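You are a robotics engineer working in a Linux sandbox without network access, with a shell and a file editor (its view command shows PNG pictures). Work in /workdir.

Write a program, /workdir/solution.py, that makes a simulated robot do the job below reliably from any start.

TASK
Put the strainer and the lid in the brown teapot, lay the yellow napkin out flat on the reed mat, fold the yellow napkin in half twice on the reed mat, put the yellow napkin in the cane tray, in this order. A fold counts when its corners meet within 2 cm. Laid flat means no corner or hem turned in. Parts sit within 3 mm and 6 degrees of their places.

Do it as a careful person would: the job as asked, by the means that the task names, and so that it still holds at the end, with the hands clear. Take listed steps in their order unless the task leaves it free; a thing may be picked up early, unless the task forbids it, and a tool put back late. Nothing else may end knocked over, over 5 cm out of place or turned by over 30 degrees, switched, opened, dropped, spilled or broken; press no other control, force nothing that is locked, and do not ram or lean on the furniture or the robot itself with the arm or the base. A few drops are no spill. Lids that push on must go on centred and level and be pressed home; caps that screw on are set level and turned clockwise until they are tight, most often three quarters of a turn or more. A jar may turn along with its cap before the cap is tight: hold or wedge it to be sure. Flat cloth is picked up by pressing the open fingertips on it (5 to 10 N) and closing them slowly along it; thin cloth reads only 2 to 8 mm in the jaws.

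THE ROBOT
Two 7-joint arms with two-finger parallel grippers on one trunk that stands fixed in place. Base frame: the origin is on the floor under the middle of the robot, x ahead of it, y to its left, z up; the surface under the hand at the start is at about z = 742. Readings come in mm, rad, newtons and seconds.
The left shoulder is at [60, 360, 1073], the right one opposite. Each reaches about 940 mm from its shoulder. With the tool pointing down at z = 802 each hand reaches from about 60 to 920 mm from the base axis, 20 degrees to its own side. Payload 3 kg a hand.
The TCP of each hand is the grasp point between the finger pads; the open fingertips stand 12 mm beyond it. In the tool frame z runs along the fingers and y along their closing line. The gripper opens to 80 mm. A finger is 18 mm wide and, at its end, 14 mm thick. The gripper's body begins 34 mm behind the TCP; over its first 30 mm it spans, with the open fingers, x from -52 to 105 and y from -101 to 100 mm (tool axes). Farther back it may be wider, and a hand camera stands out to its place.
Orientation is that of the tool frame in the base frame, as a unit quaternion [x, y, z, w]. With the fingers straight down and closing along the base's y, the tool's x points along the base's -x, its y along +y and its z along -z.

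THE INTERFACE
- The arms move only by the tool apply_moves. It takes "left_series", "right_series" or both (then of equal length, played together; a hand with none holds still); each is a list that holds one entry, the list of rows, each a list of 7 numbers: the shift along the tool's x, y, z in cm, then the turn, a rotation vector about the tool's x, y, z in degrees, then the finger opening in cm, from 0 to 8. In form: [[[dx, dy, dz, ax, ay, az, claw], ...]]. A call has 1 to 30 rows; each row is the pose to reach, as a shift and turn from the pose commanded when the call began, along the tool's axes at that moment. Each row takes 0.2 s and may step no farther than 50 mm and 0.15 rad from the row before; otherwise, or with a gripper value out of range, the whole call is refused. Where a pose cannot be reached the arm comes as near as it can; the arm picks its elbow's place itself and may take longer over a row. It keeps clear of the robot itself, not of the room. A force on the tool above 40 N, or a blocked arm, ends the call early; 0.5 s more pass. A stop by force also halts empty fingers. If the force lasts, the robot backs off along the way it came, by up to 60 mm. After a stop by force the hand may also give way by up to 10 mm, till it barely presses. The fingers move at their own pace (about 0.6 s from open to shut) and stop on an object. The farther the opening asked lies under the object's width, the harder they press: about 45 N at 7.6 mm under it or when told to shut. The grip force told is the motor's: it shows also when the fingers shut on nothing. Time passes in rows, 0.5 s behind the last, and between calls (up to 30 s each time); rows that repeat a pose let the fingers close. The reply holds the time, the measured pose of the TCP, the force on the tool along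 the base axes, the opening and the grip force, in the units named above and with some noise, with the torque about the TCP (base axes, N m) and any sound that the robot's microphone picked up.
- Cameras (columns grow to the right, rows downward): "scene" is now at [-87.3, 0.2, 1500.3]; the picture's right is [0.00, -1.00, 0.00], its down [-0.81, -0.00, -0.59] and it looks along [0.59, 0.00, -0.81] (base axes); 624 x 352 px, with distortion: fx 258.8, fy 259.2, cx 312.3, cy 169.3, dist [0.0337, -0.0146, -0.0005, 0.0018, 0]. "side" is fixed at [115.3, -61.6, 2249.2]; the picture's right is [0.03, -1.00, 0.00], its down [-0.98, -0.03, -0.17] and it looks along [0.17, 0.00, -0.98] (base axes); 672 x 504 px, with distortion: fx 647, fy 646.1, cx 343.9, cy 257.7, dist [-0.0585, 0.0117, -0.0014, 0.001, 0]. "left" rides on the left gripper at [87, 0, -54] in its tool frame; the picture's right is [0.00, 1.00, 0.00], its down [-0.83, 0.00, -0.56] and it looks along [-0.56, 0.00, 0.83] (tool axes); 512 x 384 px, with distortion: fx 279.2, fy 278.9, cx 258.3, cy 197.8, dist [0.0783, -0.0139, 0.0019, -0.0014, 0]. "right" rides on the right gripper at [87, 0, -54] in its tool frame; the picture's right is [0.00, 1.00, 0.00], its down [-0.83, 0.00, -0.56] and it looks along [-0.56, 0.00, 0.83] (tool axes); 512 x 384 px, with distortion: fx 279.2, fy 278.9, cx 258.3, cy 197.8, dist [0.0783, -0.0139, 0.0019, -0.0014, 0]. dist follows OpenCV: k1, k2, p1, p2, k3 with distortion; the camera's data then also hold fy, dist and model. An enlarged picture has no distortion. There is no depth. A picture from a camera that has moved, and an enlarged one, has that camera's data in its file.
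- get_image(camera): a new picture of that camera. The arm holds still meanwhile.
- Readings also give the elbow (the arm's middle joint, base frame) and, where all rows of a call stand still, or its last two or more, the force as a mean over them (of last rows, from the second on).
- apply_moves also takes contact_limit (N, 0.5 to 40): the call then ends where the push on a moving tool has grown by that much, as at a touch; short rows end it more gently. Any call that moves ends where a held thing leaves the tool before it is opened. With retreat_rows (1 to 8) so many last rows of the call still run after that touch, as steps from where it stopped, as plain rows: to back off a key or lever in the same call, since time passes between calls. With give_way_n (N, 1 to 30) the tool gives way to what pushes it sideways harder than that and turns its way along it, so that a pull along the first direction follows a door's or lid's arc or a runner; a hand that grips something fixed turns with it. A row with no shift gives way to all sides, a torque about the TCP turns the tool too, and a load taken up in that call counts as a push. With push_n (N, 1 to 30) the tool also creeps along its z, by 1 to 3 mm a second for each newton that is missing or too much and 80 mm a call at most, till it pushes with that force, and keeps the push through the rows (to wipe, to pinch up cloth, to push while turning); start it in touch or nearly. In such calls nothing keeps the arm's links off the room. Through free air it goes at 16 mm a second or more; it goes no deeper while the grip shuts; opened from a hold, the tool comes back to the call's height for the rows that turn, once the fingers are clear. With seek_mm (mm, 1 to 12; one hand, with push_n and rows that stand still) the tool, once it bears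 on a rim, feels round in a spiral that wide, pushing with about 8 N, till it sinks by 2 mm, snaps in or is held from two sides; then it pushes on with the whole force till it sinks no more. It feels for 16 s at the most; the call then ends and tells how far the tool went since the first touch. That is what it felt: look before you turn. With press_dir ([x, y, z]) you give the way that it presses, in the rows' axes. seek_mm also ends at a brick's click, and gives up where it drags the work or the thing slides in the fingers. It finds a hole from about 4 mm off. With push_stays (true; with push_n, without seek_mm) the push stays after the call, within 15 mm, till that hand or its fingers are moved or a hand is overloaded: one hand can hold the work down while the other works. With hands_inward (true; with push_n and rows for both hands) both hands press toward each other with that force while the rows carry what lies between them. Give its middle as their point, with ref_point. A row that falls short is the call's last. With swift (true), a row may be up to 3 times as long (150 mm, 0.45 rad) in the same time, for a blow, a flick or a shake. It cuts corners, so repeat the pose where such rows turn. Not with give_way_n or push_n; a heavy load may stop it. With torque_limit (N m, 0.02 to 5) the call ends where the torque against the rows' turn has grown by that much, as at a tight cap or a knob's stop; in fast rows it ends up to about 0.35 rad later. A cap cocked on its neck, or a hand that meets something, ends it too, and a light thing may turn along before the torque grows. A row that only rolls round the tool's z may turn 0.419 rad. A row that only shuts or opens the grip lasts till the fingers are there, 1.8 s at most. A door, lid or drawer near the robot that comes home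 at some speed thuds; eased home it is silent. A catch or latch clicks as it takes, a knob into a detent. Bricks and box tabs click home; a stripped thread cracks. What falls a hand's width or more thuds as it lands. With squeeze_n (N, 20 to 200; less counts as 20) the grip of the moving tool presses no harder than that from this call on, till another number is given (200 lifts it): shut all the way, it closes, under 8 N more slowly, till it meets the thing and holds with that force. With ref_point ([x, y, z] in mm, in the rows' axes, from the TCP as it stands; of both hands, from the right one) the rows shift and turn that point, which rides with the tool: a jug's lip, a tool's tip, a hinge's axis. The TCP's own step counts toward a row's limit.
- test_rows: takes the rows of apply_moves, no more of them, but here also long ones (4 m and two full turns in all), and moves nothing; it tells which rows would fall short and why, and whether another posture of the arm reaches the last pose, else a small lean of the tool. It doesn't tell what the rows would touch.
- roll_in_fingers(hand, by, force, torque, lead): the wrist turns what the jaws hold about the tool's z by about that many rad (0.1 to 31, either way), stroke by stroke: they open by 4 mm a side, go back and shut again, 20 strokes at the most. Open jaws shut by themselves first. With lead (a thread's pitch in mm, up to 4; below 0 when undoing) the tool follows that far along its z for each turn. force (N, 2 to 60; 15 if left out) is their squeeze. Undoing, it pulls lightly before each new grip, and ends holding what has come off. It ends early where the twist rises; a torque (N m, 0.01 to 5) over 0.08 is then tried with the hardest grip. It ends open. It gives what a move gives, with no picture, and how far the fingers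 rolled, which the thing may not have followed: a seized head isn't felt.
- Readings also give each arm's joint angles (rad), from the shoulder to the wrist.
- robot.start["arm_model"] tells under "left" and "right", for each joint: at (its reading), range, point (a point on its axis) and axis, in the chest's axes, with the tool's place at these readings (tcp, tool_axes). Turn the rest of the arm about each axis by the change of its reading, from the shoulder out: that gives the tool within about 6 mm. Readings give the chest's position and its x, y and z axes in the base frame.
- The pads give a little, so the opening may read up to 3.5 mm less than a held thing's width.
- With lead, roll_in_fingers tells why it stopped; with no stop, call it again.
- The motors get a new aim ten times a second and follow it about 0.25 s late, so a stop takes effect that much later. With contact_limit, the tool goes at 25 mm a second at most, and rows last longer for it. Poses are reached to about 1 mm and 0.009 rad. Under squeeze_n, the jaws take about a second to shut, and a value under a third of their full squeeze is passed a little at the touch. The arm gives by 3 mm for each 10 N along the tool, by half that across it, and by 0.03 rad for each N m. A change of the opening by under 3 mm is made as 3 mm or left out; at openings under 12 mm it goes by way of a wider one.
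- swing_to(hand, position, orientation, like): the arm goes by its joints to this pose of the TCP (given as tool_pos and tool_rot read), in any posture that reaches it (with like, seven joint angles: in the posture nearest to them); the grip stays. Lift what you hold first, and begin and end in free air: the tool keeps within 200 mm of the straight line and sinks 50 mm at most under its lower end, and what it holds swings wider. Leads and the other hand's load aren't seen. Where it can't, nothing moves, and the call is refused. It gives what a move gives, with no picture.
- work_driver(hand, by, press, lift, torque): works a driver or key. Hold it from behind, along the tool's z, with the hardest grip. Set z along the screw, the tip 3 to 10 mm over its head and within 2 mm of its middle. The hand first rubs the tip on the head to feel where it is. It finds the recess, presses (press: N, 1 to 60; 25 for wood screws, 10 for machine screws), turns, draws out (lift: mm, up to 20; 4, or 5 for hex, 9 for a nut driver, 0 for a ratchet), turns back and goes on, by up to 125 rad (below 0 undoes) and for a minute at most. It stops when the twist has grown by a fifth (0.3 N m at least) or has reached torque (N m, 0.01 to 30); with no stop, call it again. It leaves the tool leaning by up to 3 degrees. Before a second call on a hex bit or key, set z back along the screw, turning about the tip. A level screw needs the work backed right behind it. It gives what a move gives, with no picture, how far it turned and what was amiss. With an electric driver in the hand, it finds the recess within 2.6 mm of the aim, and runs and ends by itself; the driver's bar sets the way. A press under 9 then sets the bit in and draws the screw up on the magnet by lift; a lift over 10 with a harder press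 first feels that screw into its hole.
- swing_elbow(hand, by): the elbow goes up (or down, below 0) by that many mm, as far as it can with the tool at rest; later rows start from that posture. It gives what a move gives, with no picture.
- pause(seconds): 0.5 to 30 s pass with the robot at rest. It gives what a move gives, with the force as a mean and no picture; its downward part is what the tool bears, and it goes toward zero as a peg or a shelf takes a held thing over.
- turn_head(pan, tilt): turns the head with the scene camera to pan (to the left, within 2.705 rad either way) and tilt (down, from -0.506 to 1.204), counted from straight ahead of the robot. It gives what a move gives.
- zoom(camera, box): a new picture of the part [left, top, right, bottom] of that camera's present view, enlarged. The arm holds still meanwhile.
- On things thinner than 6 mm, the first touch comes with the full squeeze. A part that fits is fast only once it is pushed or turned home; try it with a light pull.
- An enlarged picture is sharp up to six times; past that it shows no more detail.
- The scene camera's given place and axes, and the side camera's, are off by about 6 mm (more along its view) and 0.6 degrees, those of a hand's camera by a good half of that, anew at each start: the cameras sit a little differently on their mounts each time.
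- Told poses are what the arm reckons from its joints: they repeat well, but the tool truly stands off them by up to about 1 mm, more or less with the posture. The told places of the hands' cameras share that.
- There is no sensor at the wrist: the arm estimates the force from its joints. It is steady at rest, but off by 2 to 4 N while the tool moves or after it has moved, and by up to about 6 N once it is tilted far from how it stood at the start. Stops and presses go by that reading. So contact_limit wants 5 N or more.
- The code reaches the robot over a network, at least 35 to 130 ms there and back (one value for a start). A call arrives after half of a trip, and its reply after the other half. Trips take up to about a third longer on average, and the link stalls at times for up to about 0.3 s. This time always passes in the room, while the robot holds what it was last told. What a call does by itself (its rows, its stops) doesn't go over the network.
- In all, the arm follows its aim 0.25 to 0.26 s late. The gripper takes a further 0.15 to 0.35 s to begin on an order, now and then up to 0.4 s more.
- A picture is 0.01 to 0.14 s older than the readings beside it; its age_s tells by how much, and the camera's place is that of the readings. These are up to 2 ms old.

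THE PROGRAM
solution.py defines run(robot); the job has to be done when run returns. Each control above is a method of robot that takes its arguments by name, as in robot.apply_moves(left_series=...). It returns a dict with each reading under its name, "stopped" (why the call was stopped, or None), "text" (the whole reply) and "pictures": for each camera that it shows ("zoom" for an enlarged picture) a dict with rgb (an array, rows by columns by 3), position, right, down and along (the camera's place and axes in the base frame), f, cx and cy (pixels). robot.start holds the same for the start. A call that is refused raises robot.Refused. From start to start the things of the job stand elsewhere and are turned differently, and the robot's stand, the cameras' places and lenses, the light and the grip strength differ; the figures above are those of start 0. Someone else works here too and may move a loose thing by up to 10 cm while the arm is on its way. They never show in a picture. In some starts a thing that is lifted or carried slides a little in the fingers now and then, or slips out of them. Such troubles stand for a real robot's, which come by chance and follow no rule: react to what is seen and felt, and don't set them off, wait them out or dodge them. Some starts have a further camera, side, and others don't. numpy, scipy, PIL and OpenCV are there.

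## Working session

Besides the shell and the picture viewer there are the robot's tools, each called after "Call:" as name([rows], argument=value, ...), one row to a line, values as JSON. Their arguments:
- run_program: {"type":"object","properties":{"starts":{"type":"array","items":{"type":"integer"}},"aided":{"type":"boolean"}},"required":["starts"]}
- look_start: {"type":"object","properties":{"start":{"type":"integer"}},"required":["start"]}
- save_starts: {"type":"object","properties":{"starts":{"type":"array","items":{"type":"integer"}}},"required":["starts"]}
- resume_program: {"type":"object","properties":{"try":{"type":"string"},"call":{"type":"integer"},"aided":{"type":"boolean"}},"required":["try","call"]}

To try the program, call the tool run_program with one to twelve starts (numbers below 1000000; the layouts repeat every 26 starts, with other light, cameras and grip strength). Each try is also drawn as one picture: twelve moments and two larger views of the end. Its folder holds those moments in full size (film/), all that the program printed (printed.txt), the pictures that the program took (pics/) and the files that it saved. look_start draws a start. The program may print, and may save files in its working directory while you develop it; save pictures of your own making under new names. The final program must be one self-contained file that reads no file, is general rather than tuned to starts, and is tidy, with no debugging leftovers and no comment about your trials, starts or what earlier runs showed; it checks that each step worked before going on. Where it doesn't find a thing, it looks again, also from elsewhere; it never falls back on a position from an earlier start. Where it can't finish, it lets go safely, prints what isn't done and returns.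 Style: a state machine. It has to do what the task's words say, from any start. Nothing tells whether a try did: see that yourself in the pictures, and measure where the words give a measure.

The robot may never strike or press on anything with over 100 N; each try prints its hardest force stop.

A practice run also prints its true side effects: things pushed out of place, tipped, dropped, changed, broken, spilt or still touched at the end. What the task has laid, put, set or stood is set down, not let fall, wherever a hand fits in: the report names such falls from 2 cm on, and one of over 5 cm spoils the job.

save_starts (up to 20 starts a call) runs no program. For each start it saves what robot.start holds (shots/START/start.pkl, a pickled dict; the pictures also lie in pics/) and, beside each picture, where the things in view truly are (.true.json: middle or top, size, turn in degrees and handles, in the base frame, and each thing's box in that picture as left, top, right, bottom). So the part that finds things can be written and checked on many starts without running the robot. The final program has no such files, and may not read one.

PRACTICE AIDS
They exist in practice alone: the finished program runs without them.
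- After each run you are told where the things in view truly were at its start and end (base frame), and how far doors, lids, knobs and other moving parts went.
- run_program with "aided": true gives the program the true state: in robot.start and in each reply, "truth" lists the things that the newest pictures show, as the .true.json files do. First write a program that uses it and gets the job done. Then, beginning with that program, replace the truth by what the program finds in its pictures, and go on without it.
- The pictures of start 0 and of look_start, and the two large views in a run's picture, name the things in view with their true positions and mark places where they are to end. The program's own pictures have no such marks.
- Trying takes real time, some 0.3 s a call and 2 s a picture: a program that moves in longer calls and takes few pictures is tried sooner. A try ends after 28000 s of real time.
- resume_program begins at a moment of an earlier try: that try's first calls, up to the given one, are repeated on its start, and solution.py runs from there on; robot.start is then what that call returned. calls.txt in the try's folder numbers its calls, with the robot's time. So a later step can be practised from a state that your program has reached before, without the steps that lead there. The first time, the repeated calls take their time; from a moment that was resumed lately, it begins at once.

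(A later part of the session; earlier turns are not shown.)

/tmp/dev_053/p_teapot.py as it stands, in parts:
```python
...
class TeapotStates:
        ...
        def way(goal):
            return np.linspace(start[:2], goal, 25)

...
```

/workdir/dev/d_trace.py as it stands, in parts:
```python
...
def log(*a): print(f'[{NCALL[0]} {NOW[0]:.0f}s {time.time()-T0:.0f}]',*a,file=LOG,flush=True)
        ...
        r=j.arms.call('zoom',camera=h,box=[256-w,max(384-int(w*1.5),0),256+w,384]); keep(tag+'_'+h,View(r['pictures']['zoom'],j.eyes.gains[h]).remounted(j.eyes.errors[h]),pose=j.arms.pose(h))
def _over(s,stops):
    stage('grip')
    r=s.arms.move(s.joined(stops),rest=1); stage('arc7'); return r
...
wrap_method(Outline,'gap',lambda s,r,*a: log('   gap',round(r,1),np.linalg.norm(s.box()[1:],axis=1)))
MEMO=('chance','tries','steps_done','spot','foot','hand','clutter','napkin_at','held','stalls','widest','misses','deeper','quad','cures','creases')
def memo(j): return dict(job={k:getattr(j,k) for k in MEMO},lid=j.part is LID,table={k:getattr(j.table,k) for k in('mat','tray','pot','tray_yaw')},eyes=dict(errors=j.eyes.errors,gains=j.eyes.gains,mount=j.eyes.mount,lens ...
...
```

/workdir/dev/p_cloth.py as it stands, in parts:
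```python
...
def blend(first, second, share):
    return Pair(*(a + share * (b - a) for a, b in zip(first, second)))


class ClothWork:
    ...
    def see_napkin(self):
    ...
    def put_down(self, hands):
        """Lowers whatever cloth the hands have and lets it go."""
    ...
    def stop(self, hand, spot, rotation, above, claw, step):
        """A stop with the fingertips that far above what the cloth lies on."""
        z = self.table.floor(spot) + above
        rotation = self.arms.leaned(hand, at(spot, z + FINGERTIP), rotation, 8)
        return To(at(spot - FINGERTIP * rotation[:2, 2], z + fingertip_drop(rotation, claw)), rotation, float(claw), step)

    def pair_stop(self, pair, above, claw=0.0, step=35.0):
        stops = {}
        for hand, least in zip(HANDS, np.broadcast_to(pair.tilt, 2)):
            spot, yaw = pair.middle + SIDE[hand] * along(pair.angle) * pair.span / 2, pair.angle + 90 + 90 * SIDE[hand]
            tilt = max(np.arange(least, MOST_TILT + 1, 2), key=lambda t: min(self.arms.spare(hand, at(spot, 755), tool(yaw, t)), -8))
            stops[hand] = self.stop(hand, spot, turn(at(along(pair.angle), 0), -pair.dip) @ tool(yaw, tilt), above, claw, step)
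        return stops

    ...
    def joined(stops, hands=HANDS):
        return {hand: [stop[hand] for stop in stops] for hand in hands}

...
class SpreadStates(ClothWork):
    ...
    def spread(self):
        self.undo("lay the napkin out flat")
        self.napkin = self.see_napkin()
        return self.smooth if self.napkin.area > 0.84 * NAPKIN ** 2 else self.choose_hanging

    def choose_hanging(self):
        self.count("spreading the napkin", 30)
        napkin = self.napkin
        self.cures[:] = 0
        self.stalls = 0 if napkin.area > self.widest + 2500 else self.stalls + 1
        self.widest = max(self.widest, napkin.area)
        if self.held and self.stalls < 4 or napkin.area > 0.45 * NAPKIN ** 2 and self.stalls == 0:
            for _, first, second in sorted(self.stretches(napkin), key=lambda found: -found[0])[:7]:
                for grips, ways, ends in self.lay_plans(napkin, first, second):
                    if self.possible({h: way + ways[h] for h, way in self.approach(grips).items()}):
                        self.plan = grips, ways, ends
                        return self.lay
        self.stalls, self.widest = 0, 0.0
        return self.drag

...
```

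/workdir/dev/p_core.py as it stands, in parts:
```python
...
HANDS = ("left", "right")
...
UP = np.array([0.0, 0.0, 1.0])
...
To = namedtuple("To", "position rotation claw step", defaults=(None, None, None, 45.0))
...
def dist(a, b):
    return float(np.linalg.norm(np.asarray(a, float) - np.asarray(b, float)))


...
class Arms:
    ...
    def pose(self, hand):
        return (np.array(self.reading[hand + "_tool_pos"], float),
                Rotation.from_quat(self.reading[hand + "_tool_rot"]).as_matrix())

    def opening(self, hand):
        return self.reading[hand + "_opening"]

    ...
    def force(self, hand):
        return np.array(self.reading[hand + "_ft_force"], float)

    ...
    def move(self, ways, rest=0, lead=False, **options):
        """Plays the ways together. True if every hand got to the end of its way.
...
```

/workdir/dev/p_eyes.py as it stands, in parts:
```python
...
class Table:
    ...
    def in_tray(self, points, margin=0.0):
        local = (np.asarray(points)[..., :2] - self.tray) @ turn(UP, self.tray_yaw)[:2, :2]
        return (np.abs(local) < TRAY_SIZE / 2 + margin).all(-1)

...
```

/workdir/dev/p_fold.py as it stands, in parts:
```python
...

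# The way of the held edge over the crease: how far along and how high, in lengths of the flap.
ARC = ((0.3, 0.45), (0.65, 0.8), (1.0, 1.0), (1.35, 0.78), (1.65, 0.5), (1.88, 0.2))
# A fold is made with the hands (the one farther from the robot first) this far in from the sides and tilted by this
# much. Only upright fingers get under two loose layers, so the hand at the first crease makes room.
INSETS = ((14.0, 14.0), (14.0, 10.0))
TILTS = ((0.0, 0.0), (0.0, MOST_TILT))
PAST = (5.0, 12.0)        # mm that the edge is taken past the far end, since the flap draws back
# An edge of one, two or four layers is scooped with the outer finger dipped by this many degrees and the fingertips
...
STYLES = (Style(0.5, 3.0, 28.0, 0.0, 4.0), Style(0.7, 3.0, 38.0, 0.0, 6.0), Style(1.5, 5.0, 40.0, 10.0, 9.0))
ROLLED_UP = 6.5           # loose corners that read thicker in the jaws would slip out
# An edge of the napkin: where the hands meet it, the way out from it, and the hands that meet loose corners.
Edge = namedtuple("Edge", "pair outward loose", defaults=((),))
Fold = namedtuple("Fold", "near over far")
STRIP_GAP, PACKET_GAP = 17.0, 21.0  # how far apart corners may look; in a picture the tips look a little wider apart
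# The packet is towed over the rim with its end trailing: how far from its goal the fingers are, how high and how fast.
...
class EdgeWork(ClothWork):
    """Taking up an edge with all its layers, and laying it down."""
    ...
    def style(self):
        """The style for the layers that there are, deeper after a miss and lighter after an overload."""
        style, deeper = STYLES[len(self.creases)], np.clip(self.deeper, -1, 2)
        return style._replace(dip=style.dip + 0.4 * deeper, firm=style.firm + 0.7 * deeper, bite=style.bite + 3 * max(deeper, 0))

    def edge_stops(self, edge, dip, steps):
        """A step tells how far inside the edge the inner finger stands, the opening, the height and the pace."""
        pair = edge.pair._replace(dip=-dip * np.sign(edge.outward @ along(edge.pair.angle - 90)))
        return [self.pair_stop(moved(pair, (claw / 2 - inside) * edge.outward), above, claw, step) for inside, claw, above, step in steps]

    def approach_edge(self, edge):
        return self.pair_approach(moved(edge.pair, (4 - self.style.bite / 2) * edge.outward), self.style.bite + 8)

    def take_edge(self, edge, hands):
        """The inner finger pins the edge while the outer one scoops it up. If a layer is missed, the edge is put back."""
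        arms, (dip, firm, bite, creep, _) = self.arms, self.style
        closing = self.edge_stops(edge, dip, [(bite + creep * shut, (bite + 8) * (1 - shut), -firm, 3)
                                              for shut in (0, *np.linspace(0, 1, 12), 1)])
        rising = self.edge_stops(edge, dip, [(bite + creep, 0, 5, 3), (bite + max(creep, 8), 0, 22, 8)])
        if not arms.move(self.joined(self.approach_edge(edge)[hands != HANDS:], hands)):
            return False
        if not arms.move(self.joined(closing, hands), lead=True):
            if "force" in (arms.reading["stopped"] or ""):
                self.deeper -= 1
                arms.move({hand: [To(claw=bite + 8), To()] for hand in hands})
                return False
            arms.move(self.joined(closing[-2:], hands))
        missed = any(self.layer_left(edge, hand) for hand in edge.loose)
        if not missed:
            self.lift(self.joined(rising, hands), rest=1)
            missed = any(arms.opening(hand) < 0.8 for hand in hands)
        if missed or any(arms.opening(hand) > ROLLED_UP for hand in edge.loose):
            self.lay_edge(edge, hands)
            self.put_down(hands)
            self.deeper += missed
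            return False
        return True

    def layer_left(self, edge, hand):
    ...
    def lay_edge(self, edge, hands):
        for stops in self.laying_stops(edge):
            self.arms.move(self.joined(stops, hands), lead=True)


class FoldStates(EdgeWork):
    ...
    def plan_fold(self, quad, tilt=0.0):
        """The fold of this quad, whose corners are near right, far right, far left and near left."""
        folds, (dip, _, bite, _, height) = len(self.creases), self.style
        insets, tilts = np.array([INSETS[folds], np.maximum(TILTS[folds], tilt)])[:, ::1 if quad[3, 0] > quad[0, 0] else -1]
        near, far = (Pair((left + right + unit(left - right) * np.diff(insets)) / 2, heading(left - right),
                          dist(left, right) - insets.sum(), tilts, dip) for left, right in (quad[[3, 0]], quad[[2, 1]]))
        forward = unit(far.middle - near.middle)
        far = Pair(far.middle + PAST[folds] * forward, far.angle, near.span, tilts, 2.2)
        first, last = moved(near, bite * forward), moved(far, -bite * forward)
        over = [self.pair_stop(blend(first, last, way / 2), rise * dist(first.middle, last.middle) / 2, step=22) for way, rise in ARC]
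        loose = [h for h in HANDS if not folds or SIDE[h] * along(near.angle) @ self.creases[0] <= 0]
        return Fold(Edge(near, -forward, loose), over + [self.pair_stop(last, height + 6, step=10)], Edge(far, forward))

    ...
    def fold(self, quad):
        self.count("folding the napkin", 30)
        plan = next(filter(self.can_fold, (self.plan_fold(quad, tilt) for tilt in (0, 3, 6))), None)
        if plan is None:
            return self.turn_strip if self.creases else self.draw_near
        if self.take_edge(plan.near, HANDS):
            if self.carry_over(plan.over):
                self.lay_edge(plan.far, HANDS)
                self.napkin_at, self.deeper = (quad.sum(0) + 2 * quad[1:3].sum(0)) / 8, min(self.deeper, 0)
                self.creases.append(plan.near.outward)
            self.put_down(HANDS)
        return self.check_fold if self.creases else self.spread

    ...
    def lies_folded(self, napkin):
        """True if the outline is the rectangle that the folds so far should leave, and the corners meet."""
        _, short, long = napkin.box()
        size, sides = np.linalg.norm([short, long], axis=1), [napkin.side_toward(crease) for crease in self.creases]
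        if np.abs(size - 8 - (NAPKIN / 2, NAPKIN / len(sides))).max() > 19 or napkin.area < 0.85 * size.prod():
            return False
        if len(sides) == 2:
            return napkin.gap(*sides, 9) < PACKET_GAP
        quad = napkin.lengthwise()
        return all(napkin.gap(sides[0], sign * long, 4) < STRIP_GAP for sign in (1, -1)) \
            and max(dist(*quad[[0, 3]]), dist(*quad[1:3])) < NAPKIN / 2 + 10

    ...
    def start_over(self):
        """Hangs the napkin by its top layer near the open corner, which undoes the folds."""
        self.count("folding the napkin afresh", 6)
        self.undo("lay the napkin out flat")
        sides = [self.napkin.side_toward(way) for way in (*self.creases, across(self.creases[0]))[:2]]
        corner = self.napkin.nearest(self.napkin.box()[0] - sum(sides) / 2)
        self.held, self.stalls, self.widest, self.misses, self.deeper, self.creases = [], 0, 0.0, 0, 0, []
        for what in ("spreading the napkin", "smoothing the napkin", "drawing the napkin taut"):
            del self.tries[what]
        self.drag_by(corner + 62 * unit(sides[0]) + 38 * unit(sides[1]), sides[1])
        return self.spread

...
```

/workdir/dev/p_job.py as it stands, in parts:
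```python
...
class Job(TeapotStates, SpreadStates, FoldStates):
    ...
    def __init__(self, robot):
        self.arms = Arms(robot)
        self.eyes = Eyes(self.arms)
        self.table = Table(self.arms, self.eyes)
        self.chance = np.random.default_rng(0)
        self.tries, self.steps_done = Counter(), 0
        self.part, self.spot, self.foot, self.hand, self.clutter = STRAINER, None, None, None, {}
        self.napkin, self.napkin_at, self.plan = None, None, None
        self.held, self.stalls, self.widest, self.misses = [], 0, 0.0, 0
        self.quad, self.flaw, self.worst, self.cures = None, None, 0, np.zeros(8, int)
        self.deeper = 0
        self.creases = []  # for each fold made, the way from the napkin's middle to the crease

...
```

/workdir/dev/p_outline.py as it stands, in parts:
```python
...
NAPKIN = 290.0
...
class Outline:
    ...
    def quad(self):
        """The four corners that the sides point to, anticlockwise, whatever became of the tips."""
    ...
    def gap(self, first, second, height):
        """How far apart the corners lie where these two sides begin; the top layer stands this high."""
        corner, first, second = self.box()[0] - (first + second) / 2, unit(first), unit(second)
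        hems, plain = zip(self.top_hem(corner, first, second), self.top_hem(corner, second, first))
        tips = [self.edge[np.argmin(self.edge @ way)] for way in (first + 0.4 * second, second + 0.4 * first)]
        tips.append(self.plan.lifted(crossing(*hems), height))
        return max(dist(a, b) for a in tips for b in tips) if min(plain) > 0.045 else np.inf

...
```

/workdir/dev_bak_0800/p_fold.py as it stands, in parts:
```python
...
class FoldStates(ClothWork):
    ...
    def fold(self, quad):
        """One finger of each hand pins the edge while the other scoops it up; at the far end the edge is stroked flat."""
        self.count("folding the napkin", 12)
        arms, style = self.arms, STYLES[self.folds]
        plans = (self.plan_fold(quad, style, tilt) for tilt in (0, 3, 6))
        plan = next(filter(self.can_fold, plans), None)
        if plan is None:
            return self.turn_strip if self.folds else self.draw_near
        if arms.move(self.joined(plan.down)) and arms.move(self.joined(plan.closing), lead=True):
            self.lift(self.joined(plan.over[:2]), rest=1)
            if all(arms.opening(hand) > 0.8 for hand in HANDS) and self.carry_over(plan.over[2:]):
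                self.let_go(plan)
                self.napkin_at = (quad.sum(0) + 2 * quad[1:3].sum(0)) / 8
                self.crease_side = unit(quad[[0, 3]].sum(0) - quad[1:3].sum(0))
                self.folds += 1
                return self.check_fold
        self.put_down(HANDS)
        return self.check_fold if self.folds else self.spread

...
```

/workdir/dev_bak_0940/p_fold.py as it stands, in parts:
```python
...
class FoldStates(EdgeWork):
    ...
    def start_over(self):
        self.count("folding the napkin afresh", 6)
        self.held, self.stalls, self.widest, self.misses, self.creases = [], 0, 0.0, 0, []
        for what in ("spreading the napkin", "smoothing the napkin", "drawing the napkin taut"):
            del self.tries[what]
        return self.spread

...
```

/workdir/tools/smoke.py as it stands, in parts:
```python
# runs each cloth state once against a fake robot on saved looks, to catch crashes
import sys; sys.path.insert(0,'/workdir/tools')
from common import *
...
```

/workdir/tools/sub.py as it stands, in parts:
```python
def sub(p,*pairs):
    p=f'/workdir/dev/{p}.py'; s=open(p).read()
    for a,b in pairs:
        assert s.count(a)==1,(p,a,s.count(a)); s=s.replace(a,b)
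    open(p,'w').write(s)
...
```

View /tmp/m.png

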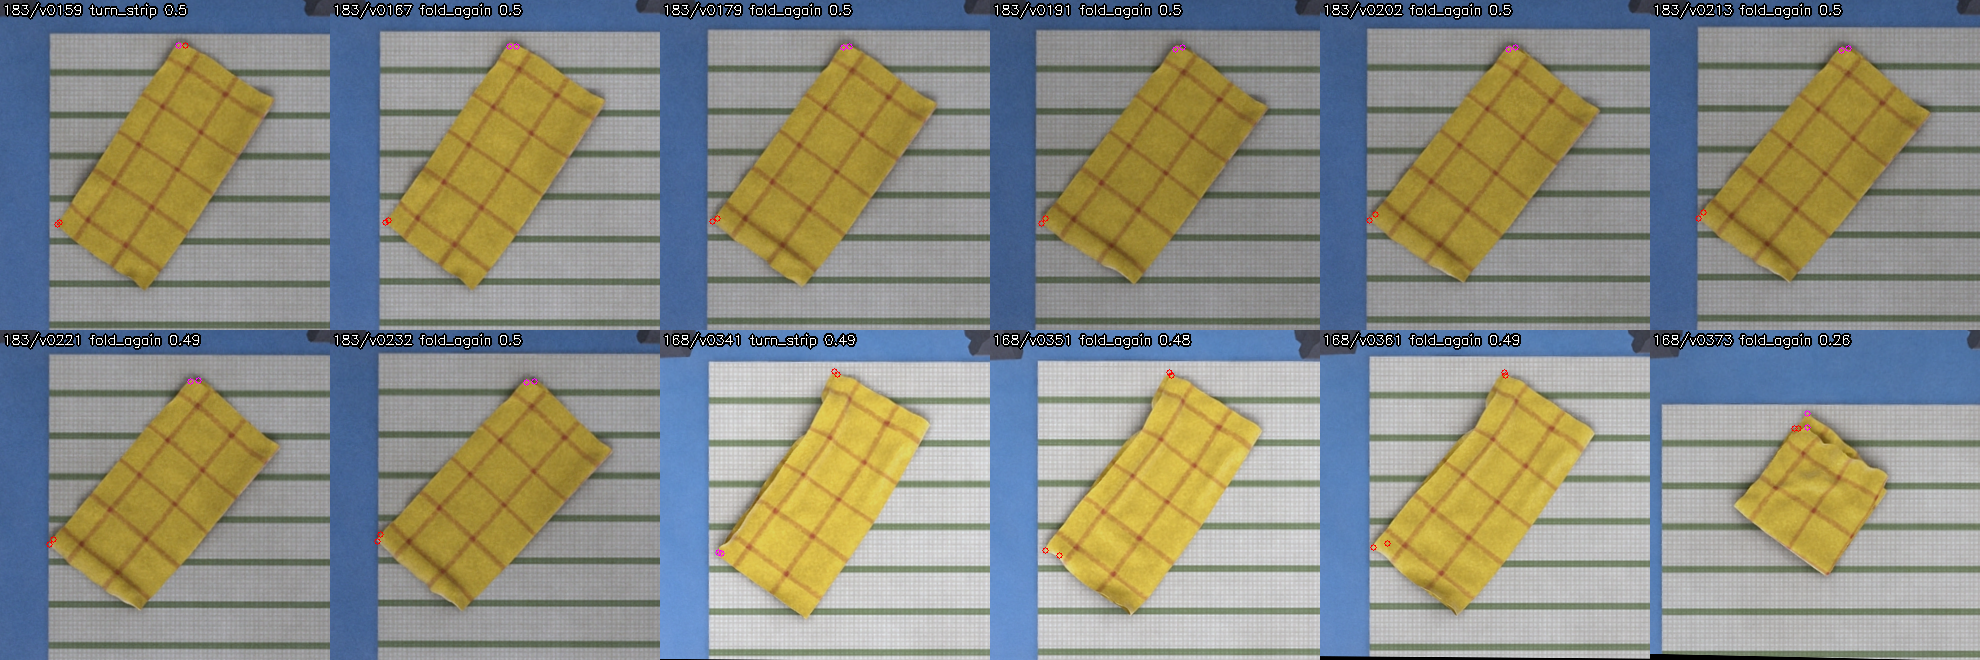

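```bash
cd /workdir; cp -r dev dev_bak_1015; cat > /tmp/e.py <<'E'
import sys; sys.path.insert(0,'/workdir/tools')
from sub import *
sub('p_fold',
('''# The way of the held edge over the crease: how far along and how high, in lengths of the flap.
ARC = ((0.3, 0.45), (0.65, 0.8), (1.0, 1.0), (1.35, 0.78), (1.65, 0.5), (1.88, 0.2))
''','''# The way of the held edge over the first and the second crease: how far along and how high, in lengths of the flap.
ARCS = (((0.3, 0.45), (0.65, 0.8), (1.0, 1.0), (1.35, 0.78), (1.65, 0.5), (1.88, 0.2)),
        ((0.3, 0.5), (0.65, 0.88), (1.05, 1.1), (1.42, 0.9), (1.72, 0.58), (1.92, 0.25)))
'''),
('PAST = (5.0, 12.0)        #','PAST = (5.0, 6.0)         #'),
('''ROLLED_UP = 6.5           # loose corners that read thicker in the jaws would slip out
''','''ROLLED_UP = 6.5           # loose corners that read thicker in the jaws may slip out
BEARING = 18.0            # newtons that a scooping hand may press with; more jams its fingers
'''),
('STRIP_GAP, PACKET_GAP = 17.0, 21.0','STRIP_GAP, PACKET_GAP = 17.0, 23.0'),
('''        """The style for the layers that there are, deeper after a miss and lighter after an overload."""
        style, deeper = STYLES[len(self.creases)], np.clip(self.deeper, -1, 2)
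        return style._replace(dip=style.dip + 0.4 * deeper, firm=style.firm + 0.7 * deeper, bite=style.bite + 3 * max(deeper, 0))
''','''        """The style for the layers that there are: deeper after a miss, and with less cloth after corners rolled up."""
        style, misses = STYLES[len(self.creases)], min(self.setbacks["missed"], 2)
        return style._replace(dip=style.dip + 0.4 * misses, firm=style.firm + 0.7 * misses,
                              bite=style.bite + 3 * misses - 5 * (self.setbacks["rolled up"] % 2))
'''),
('''        closing = self.edge_stops(edge, dip, [(bite + creep * shut, (bite + 8) * (1 - shut), -firm, 3)
                                              for shut in (0, *np.linspace(0, 1, 12), 1)])
''','''        closing = self.edge_stops(edge, dip, [(bite + creep * shut, (bite + 8) * (1 - shut), -firm, 3)
                                              for shut in (*np.linspace(0, 1, 12), 1)])
'''),
('''        if not arms.move(self.joined(self.approach_edge(edge)[hands != HANDS:], hands)):
            return False
        if not arms.move(self.joined(closing, hands), lead=True):
            if "force" in (arms.reading["stopped"] or ""):
                self.deeper -= 1
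                arms.move({hand: [To(claw=bite + 8), To()] for hand in hands})
                return False
            arms.move(self.joined(closing[-2:], hands))
''','''        if not arms.move(self.joined(self.approach_edge(edge)[hands != HANDS:] + closing[:1], hands), rest=1):
            self.setbacks["blocked"] += 1
            return False
        if not self.scoop(self.joined(closing, hands)):
            self.setbacks["jammed"] += 1
            arms.move({hand: [To(claw=bite + 8), To()] for hand in hands})
            return False
'''),
('''        if missed or any(arms.opening(hand) > ROLLED_UP for hand in edge.loose):
            self.lay_edge(edge, hands)
            self.put_down(hands)
            self.deeper += missed
            return False
        return True
''','''        if missed or self.setbacks["rolled up"] < 2 and any(arms.opening(hand) > ROLLED_UP for hand in edge.loose):
            self.lay_edge(edge, hands)
            self.put_down(hands)
            self.setbacks["missed" if missed else "rolled up"] += 1
            return False
        return True

    def scoop(self, ways):
        """Closes the fingers along these ways, raised where a hand presses too hard. False if they jam."""
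        most = BEARING * 0.75 ** min(self.setbacks["jammed"], 3)
        eased = {hand: UP * np.clip((self.arms.force(hand)[2] - most) / 4, 0, 3) for hand in ways}
        ways = {hand: [stop._replace(position=stop.position + eased[hand]) for stop in way] for hand, way in ways.items()}
        if self.arms.move(ways, lead=True):
            return True
        return "force" not in (self.arms.reading["stopped"] or "") and self.arms.move({hand: way[-2:] for hand, way in ways.items()})
'''),
('''        insets, tilts = np.array([INSETS[folds], np.maximum(TILTS[folds], tilt)])[:, ::1 if quad[3, 0] > quad[0, 0] else -1]
''','''        insets = np.add(INSETS[folds], (0, 3 * min(self.setbacks["missed"], 2)))
        insets, tilts = np.array([insets, np.maximum(TILTS[folds], tilt)])[:, ::1 if quad[3, 0] > quad[0, 0] else -1]
'''),
('''        over = [self.pair_stop(blend(first, last, way / 2), rise * dist(first.middle, last.middle) / 2, step=22) for way, rise in ARC]
''','''        flap = dist(first.middle, last.middle) / 2
        over = [self.pair_stop(blend(first, last, way / 2), rise * flap, step=22) for way, rise in ARCS[folds]]
'''),
('''        plan = next(filter(self.can_fold, (self.plan_fold(quad, tilt) for tilt in (0, 3, 6))), None)
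''','''        tilts = np.arange(0, 7, 3) + 5 * min(self.setbacks["blocked"], 2) * len(self.creases)
        plan = next(filter(self.can_fold, (self.plan_fold(quad, tilt) for tilt in tilts)), None)
'''),
('''                self.napkin_at, self.deeper = (quad.sum(0) + 2 * quad[1:3].sum(0)) / 8, min(self.deeper, 0)
                self.creases.append(plan.near.outward)
''','''                self.napkin_at = (quad.sum(0) + 2 * quad[1:3].sum(0)) / 8
                self.creases.append(plan.near.outward)
                del self.setbacks["missed"], self.setbacks["rolled up"]
            else:
                self.setbacks["blocked"] += 1
'''),
('''            return napkin.gap(*sides, 9) < PACKET_GAP
''','''            return size[1] < NAPKIN / 2 + 17 and napkin.gap(*sides, 9) < PACKET_GAP
'''),
('''        self.held, self.stalls, self.widest, self.misses, self.deeper, self.creases = [], 0, 0.0, 0, 0, []
''','''        self.held, self.stalls, self.widest, self.misses, self.creases = [], 0, 0.0, 0, []
        del self.setbacks["missed"], self.setbacks["rolled up"]
'''),
('''        napkin = self.see_napkin()
        if not (self.lies_folded(napkin) and self.table.in_tray(napkin.edge, 3).all()):
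''','''        self.napkin = self.see_napkin()
        if not (self.lies_folded(self.napkin) and self.table.in_tray(self.napkin.edge, 3).all()):
'''))
sub('p_job',('self.deeper = 0\n','self.setbacks = Counter()  # what has gone wrong in taking up an edge\n'))
sub('p_cloth',('self.stalls < 4 or','self.stalls < 3 or'))
sub('d_trace',("'deeper'","'setbacks'"),
("def _over(s,stops):","""_scoop=EdgeWork.scoop
def _scoop2(s,ways):
    F=[s.arms.force(h) for h in ways]; Z=[round(float(s.arms.pose(h)[0][2]-ways[h][0].position[2]),1) for h in ways]; r=_scoop(s,ways); log('   SCOOP',len(s.creases),r,*F,Z,'->',*[s.arms.force(h) for h in ways],dict(s.setbacks)); return r
EdgeWork.scoop=_scoop2
def _over(s,stops):"""))
E
python3 /tmp/e.py; grep -n "deeper" dev/p_*.py dev/d_trace.py; cat dev/x_again.py; cat tools/smoke.py; python3 tools/spread.py '08[01]*' fold_again,stow
```

```text
dev/p_fold.py:39:        """The style for the layers that there are: deeper after a miss, and with less cloth after corners rolled up."""
HOOK['again']=True
# runs each cloth state once against a fake robot on saved looks, to catch crashes
import sys; sys.path.insert(0,'/workdir/tools')
from common import *
import os,time,traceback
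from fake import Fake
ns={}; os.makedirs('/tmp/fk_start0',exist_ok=True); os.chdir('/tmp/fk_start0'); open('log.txt','w')
exec(compile(open('/workdir/solution.py').read(),'solution.py','exec'),ns); Plan,Outline=ns['Plan'],ns['Outline']
for f in sum((sorted(glob.glob(f'/workdir/runs/{a}*napkin.pkl')) for a in sys.argv[2:]),[]):
    d=ld(ns,f); st=int(re.findall(r'start(\d+)',f)[0])%26; j=ns['Job'](ns['Spy'](Fake(st,[f]))); ns['JOB'][0]=j; t=j.table
    t.mat,t.tray,t.pot,t.tray_yaw=d['mat'],d['tray'],d['pot'],d['tray_yaw']; t.find_tray=lambda:None
    j.napkin=o=t.napkin_in(d['v'],d['c'],280); j.see_napkin=lambda:o; j.napkin_at=o.middle; j.quad=o.lengthwise(); out=[]; ns['TRUTH'].update(d['truth']); Cn=np.array(d['truth']['yellow napkin']['own_corners'])[:,:2]; m,s_,l_=o.box(); U=ns['unit']
    cr=[] if o.area>6e4 else [U(x)*np.sign(x@(m-np.median(Cn,0))) for x in ([s_] if o.area>3.3e4 else sorted([s_,l_],key=lambda x:abs(U(x)[0])))]
    for n in sys.argv[1].split(','):
        j.creases=list(cr)
        try: r=getattr(j,n)(); out.append(f'{n}>{r and r.__name__}')
        except ns['Stuck'] as e: out.append(f'{n}:{e}')
    print(f[14:],d['truth']['yellow napkin']['lies_open'],*out)
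080_165 again plain 0.115 0.119 est 17 true2 20 true3 24 top-nearest 3 box [154. 157.]
080_165 stow plain 0.115 0.116 est 17 true2 19 true3 23 top-nearest 2 box [149. 158.]
080_165 stow plain 0.099 0.109 est 36 true2 34 true3 38 top-nearest 1 box [158. 158.]
080_165 again plain 0.116 0.113 est 7 true2 11 true3 18 top-nearest 5 box [151. 154.]
080_165 stow plain 0.116 0.119 est 19 true2 15 true3 21 top-nearest 5 box [146. 155.]
080_166 again plain 0.115 0.112 est 22 true2 16 true3 16 top-nearest 2 box [154. 156.]
080_166 again plain 0.125 0.125 est 27 true2 15 true3 19 top-nearest 8 box [152. 155.]
080_167 again plain 0.101 0.099 est 17 true2 13 true3 17 top-nearest 4 box [156. 157.]
080_167 stow plain 0.102 0.102 est 22 true2 17 true3 18 top-nearest 6 box [151. 156.]
080_168 again plain 0.114 0.111 est 23 true2 26 true3 27 top-nearest 2 box [153. 158.]
080_169 again plain 0.115 0.109 est 11 true2 11 true3 16 top-nearest 2 box [150. 152.]
080_169 stow plain 0.104 0.101 est 22 true2 26 true3 30 top-nearest 3 box [151. 154.]
080_170 again plain 0.106 0.104 est 11 true2 16 true3 20 top-nearest 1 box [154. 155.]
080_170 stow plain 0.103 0.101 est 10 true2 12 true3 18 top-nearest 2 box [149. 153.]
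080_171 again plain 0.097 0.097 est 12 true2 17 true3 21 top-nearest 7 box [154. 155.]
080_171 stow plain 0.096 0.101 est 19 true2 25 true3 28 top-nearest 6 box [150. 153.]
080_172 again plain 0.114 0.103 est 18 true2 21 true3 23 top-nearest 4 box [153. 155.]
080_172 stow plain 0.114 0.113 est 23 true2 23 true3 24 top-nearest 4 box [149. 157.]
080_173 again plain 0.113 0.110 est 11 true2 13 true3 14 top-nearest 3 box [151. 153.]
080_173 stow plain 0.108 0.113 est 18 true2 17 true3 18 top-nearest 4 box [148. 154.]
080_175 again plain 0.104 0.106 est 4 true2 10 true3 12 top-nearest 2 box [154. 157.]
080_175 stow plain 0.114 0.116 est 14 true2 16 true3 18 top-nearest 3 box [148. 156.]
080_176 again plain 0.115 0.111 est 3 true2 9 true3 13 top-nearest 2 box [150. 153.]
080_176 stow plain 0.111 0.111 est 4 true2 9 true3 13 top-nearest 3 box [150. 152.]
080_176 stow plain 0.118 0.109 est 12 true2 15 true3 17 top-nearest 4 box [146. 152.]
081_178 again plain 0.002 0.004 est 10 true2 179 true3 179 top-nearest 3 box [152. 153.]
081_179 again plain 0.113 0.107 est 13 true2 35 true3 36 top-nearest 5 box [161. 164.]
081_179 stow plain 0.114 0.105 est 15 true2 22 true3 25 top-nearest 7 box [147. 161.]
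081_180 again plain 0.105 0.116 est 27 true2 40 true3 40 top-nearest 9 box [159. 163.]
081_181 again plain 0.078 0.094 est 8 true2 27 true3 30 top-nearest 0 box [155. 166.]
081_181 stow plain 0.092 0.098 est 8 true2 34 true3 35 top-nearest 2 box [150. 166.]
081_186 again plain 0.075 0.003 est 9 true2 51 true3 54 top-nearest 3 box [137. 154.]
081_187 again plain 0.101 0.092 est 28 true2 31 true3 32 top-nearest 5 box [155. 163.]
081_188 again plain 0.008 0.006 est 8 true2 208 true3 208 top-nearest 6 box [164. 165.]
```

View /tmp/m.png

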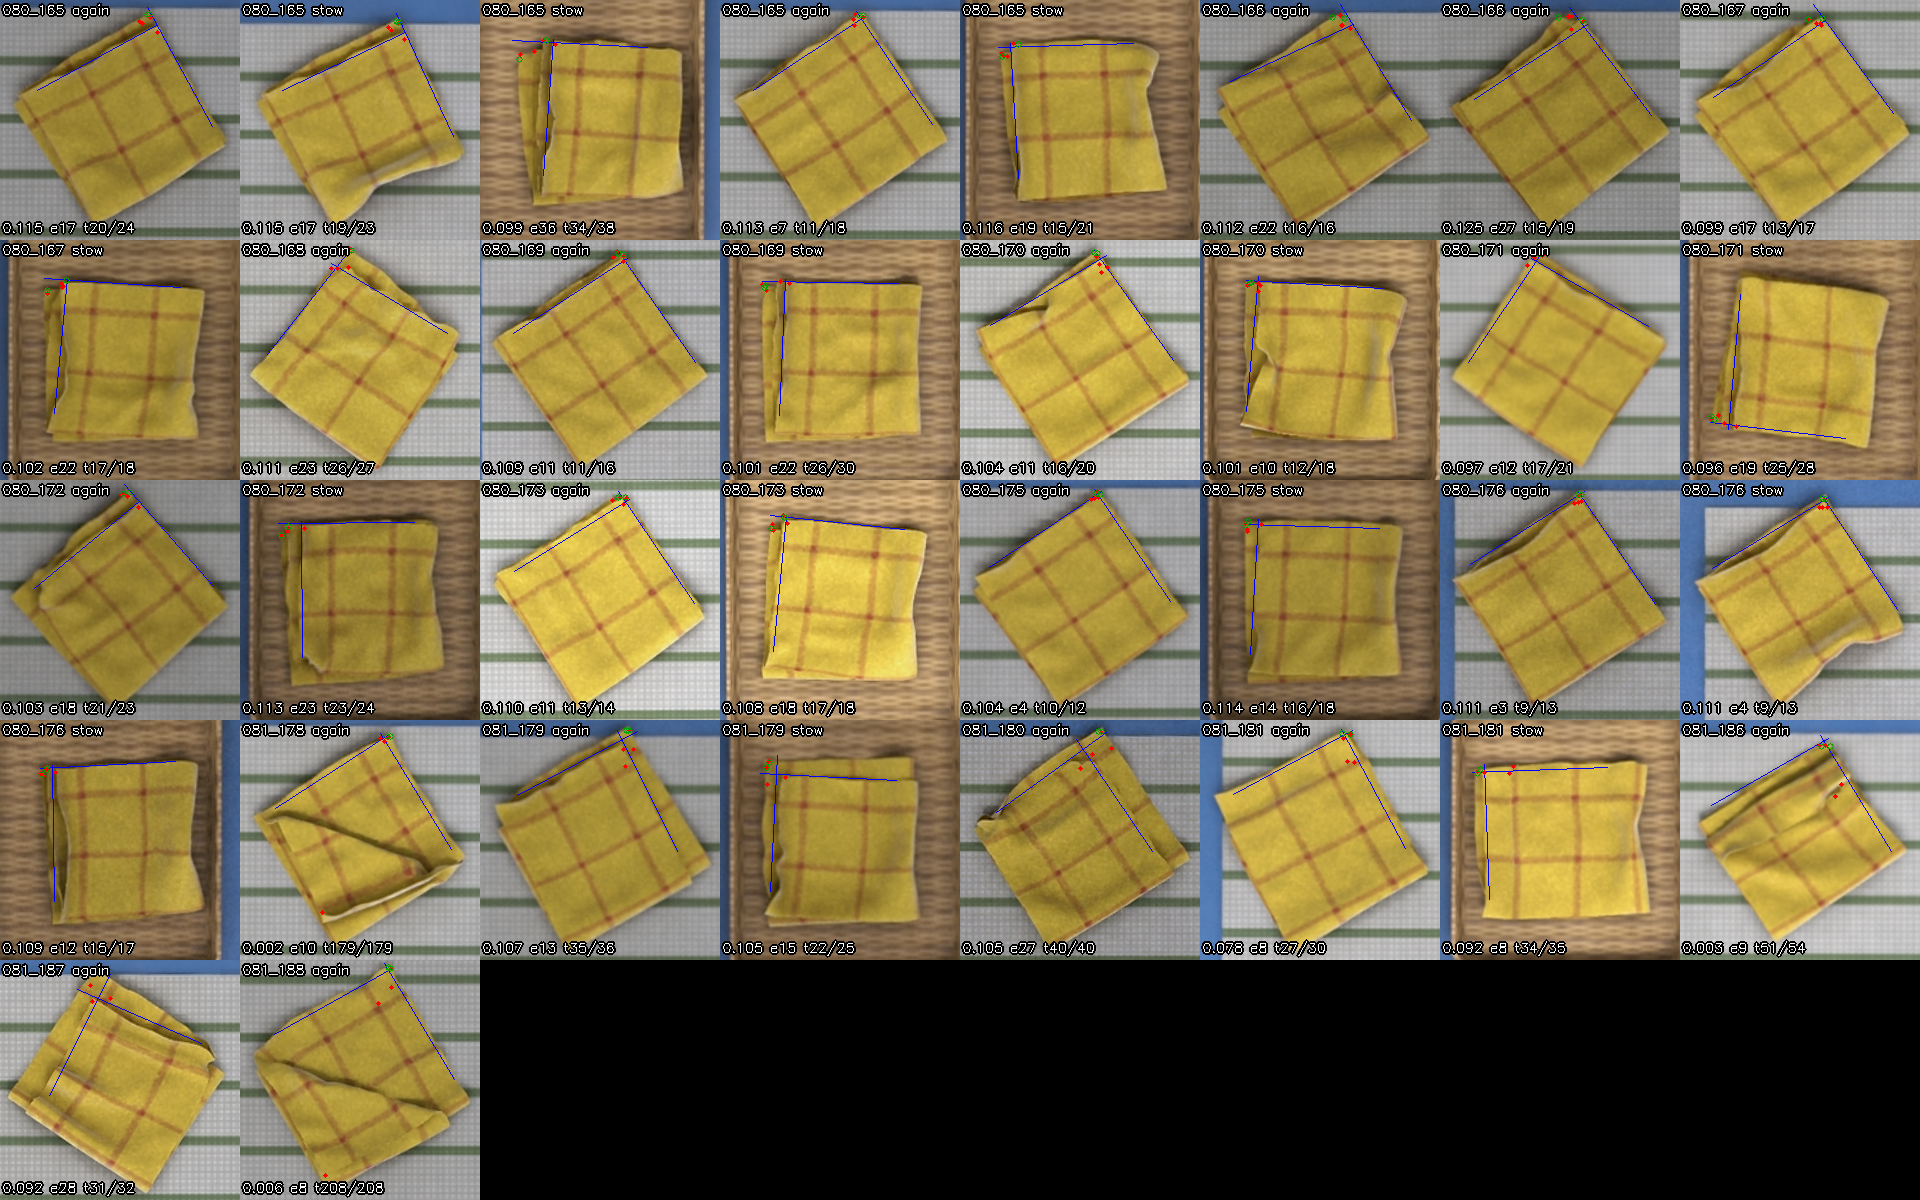

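```bash
cd /workdir; tools/mk.sh 640 x_again.py; python3 tools/smoke.py fold_once '080_start167/v01[0-9][0-9]_spread_' 2>&1 | tail -2;  python3 tools/smoke.py check_fold,fold_again,turn_strip,stow,start_over,check_stowed '080_start167/v*_check_fold_' 2>&1 | tail -5
```

```text
1808 ../solution.py
080_start167/v0121_spread_napkin.pkl 0.96 fold_once>check_fold
080_start167/v0126_spread_napkin.pkl 0.98 fold_once>check_fold
    r=old(self,*a,**k); after(self,r,*a,**k); return r
  File "solution.py", line 1597, in stow
    outward, course = unit(self.napkin.side_toward(self.creases[1])), along(table.tray_yaw - 90)
                                                   ~~~~~~~~~~~~^^^
IndexError: list index out of range
```

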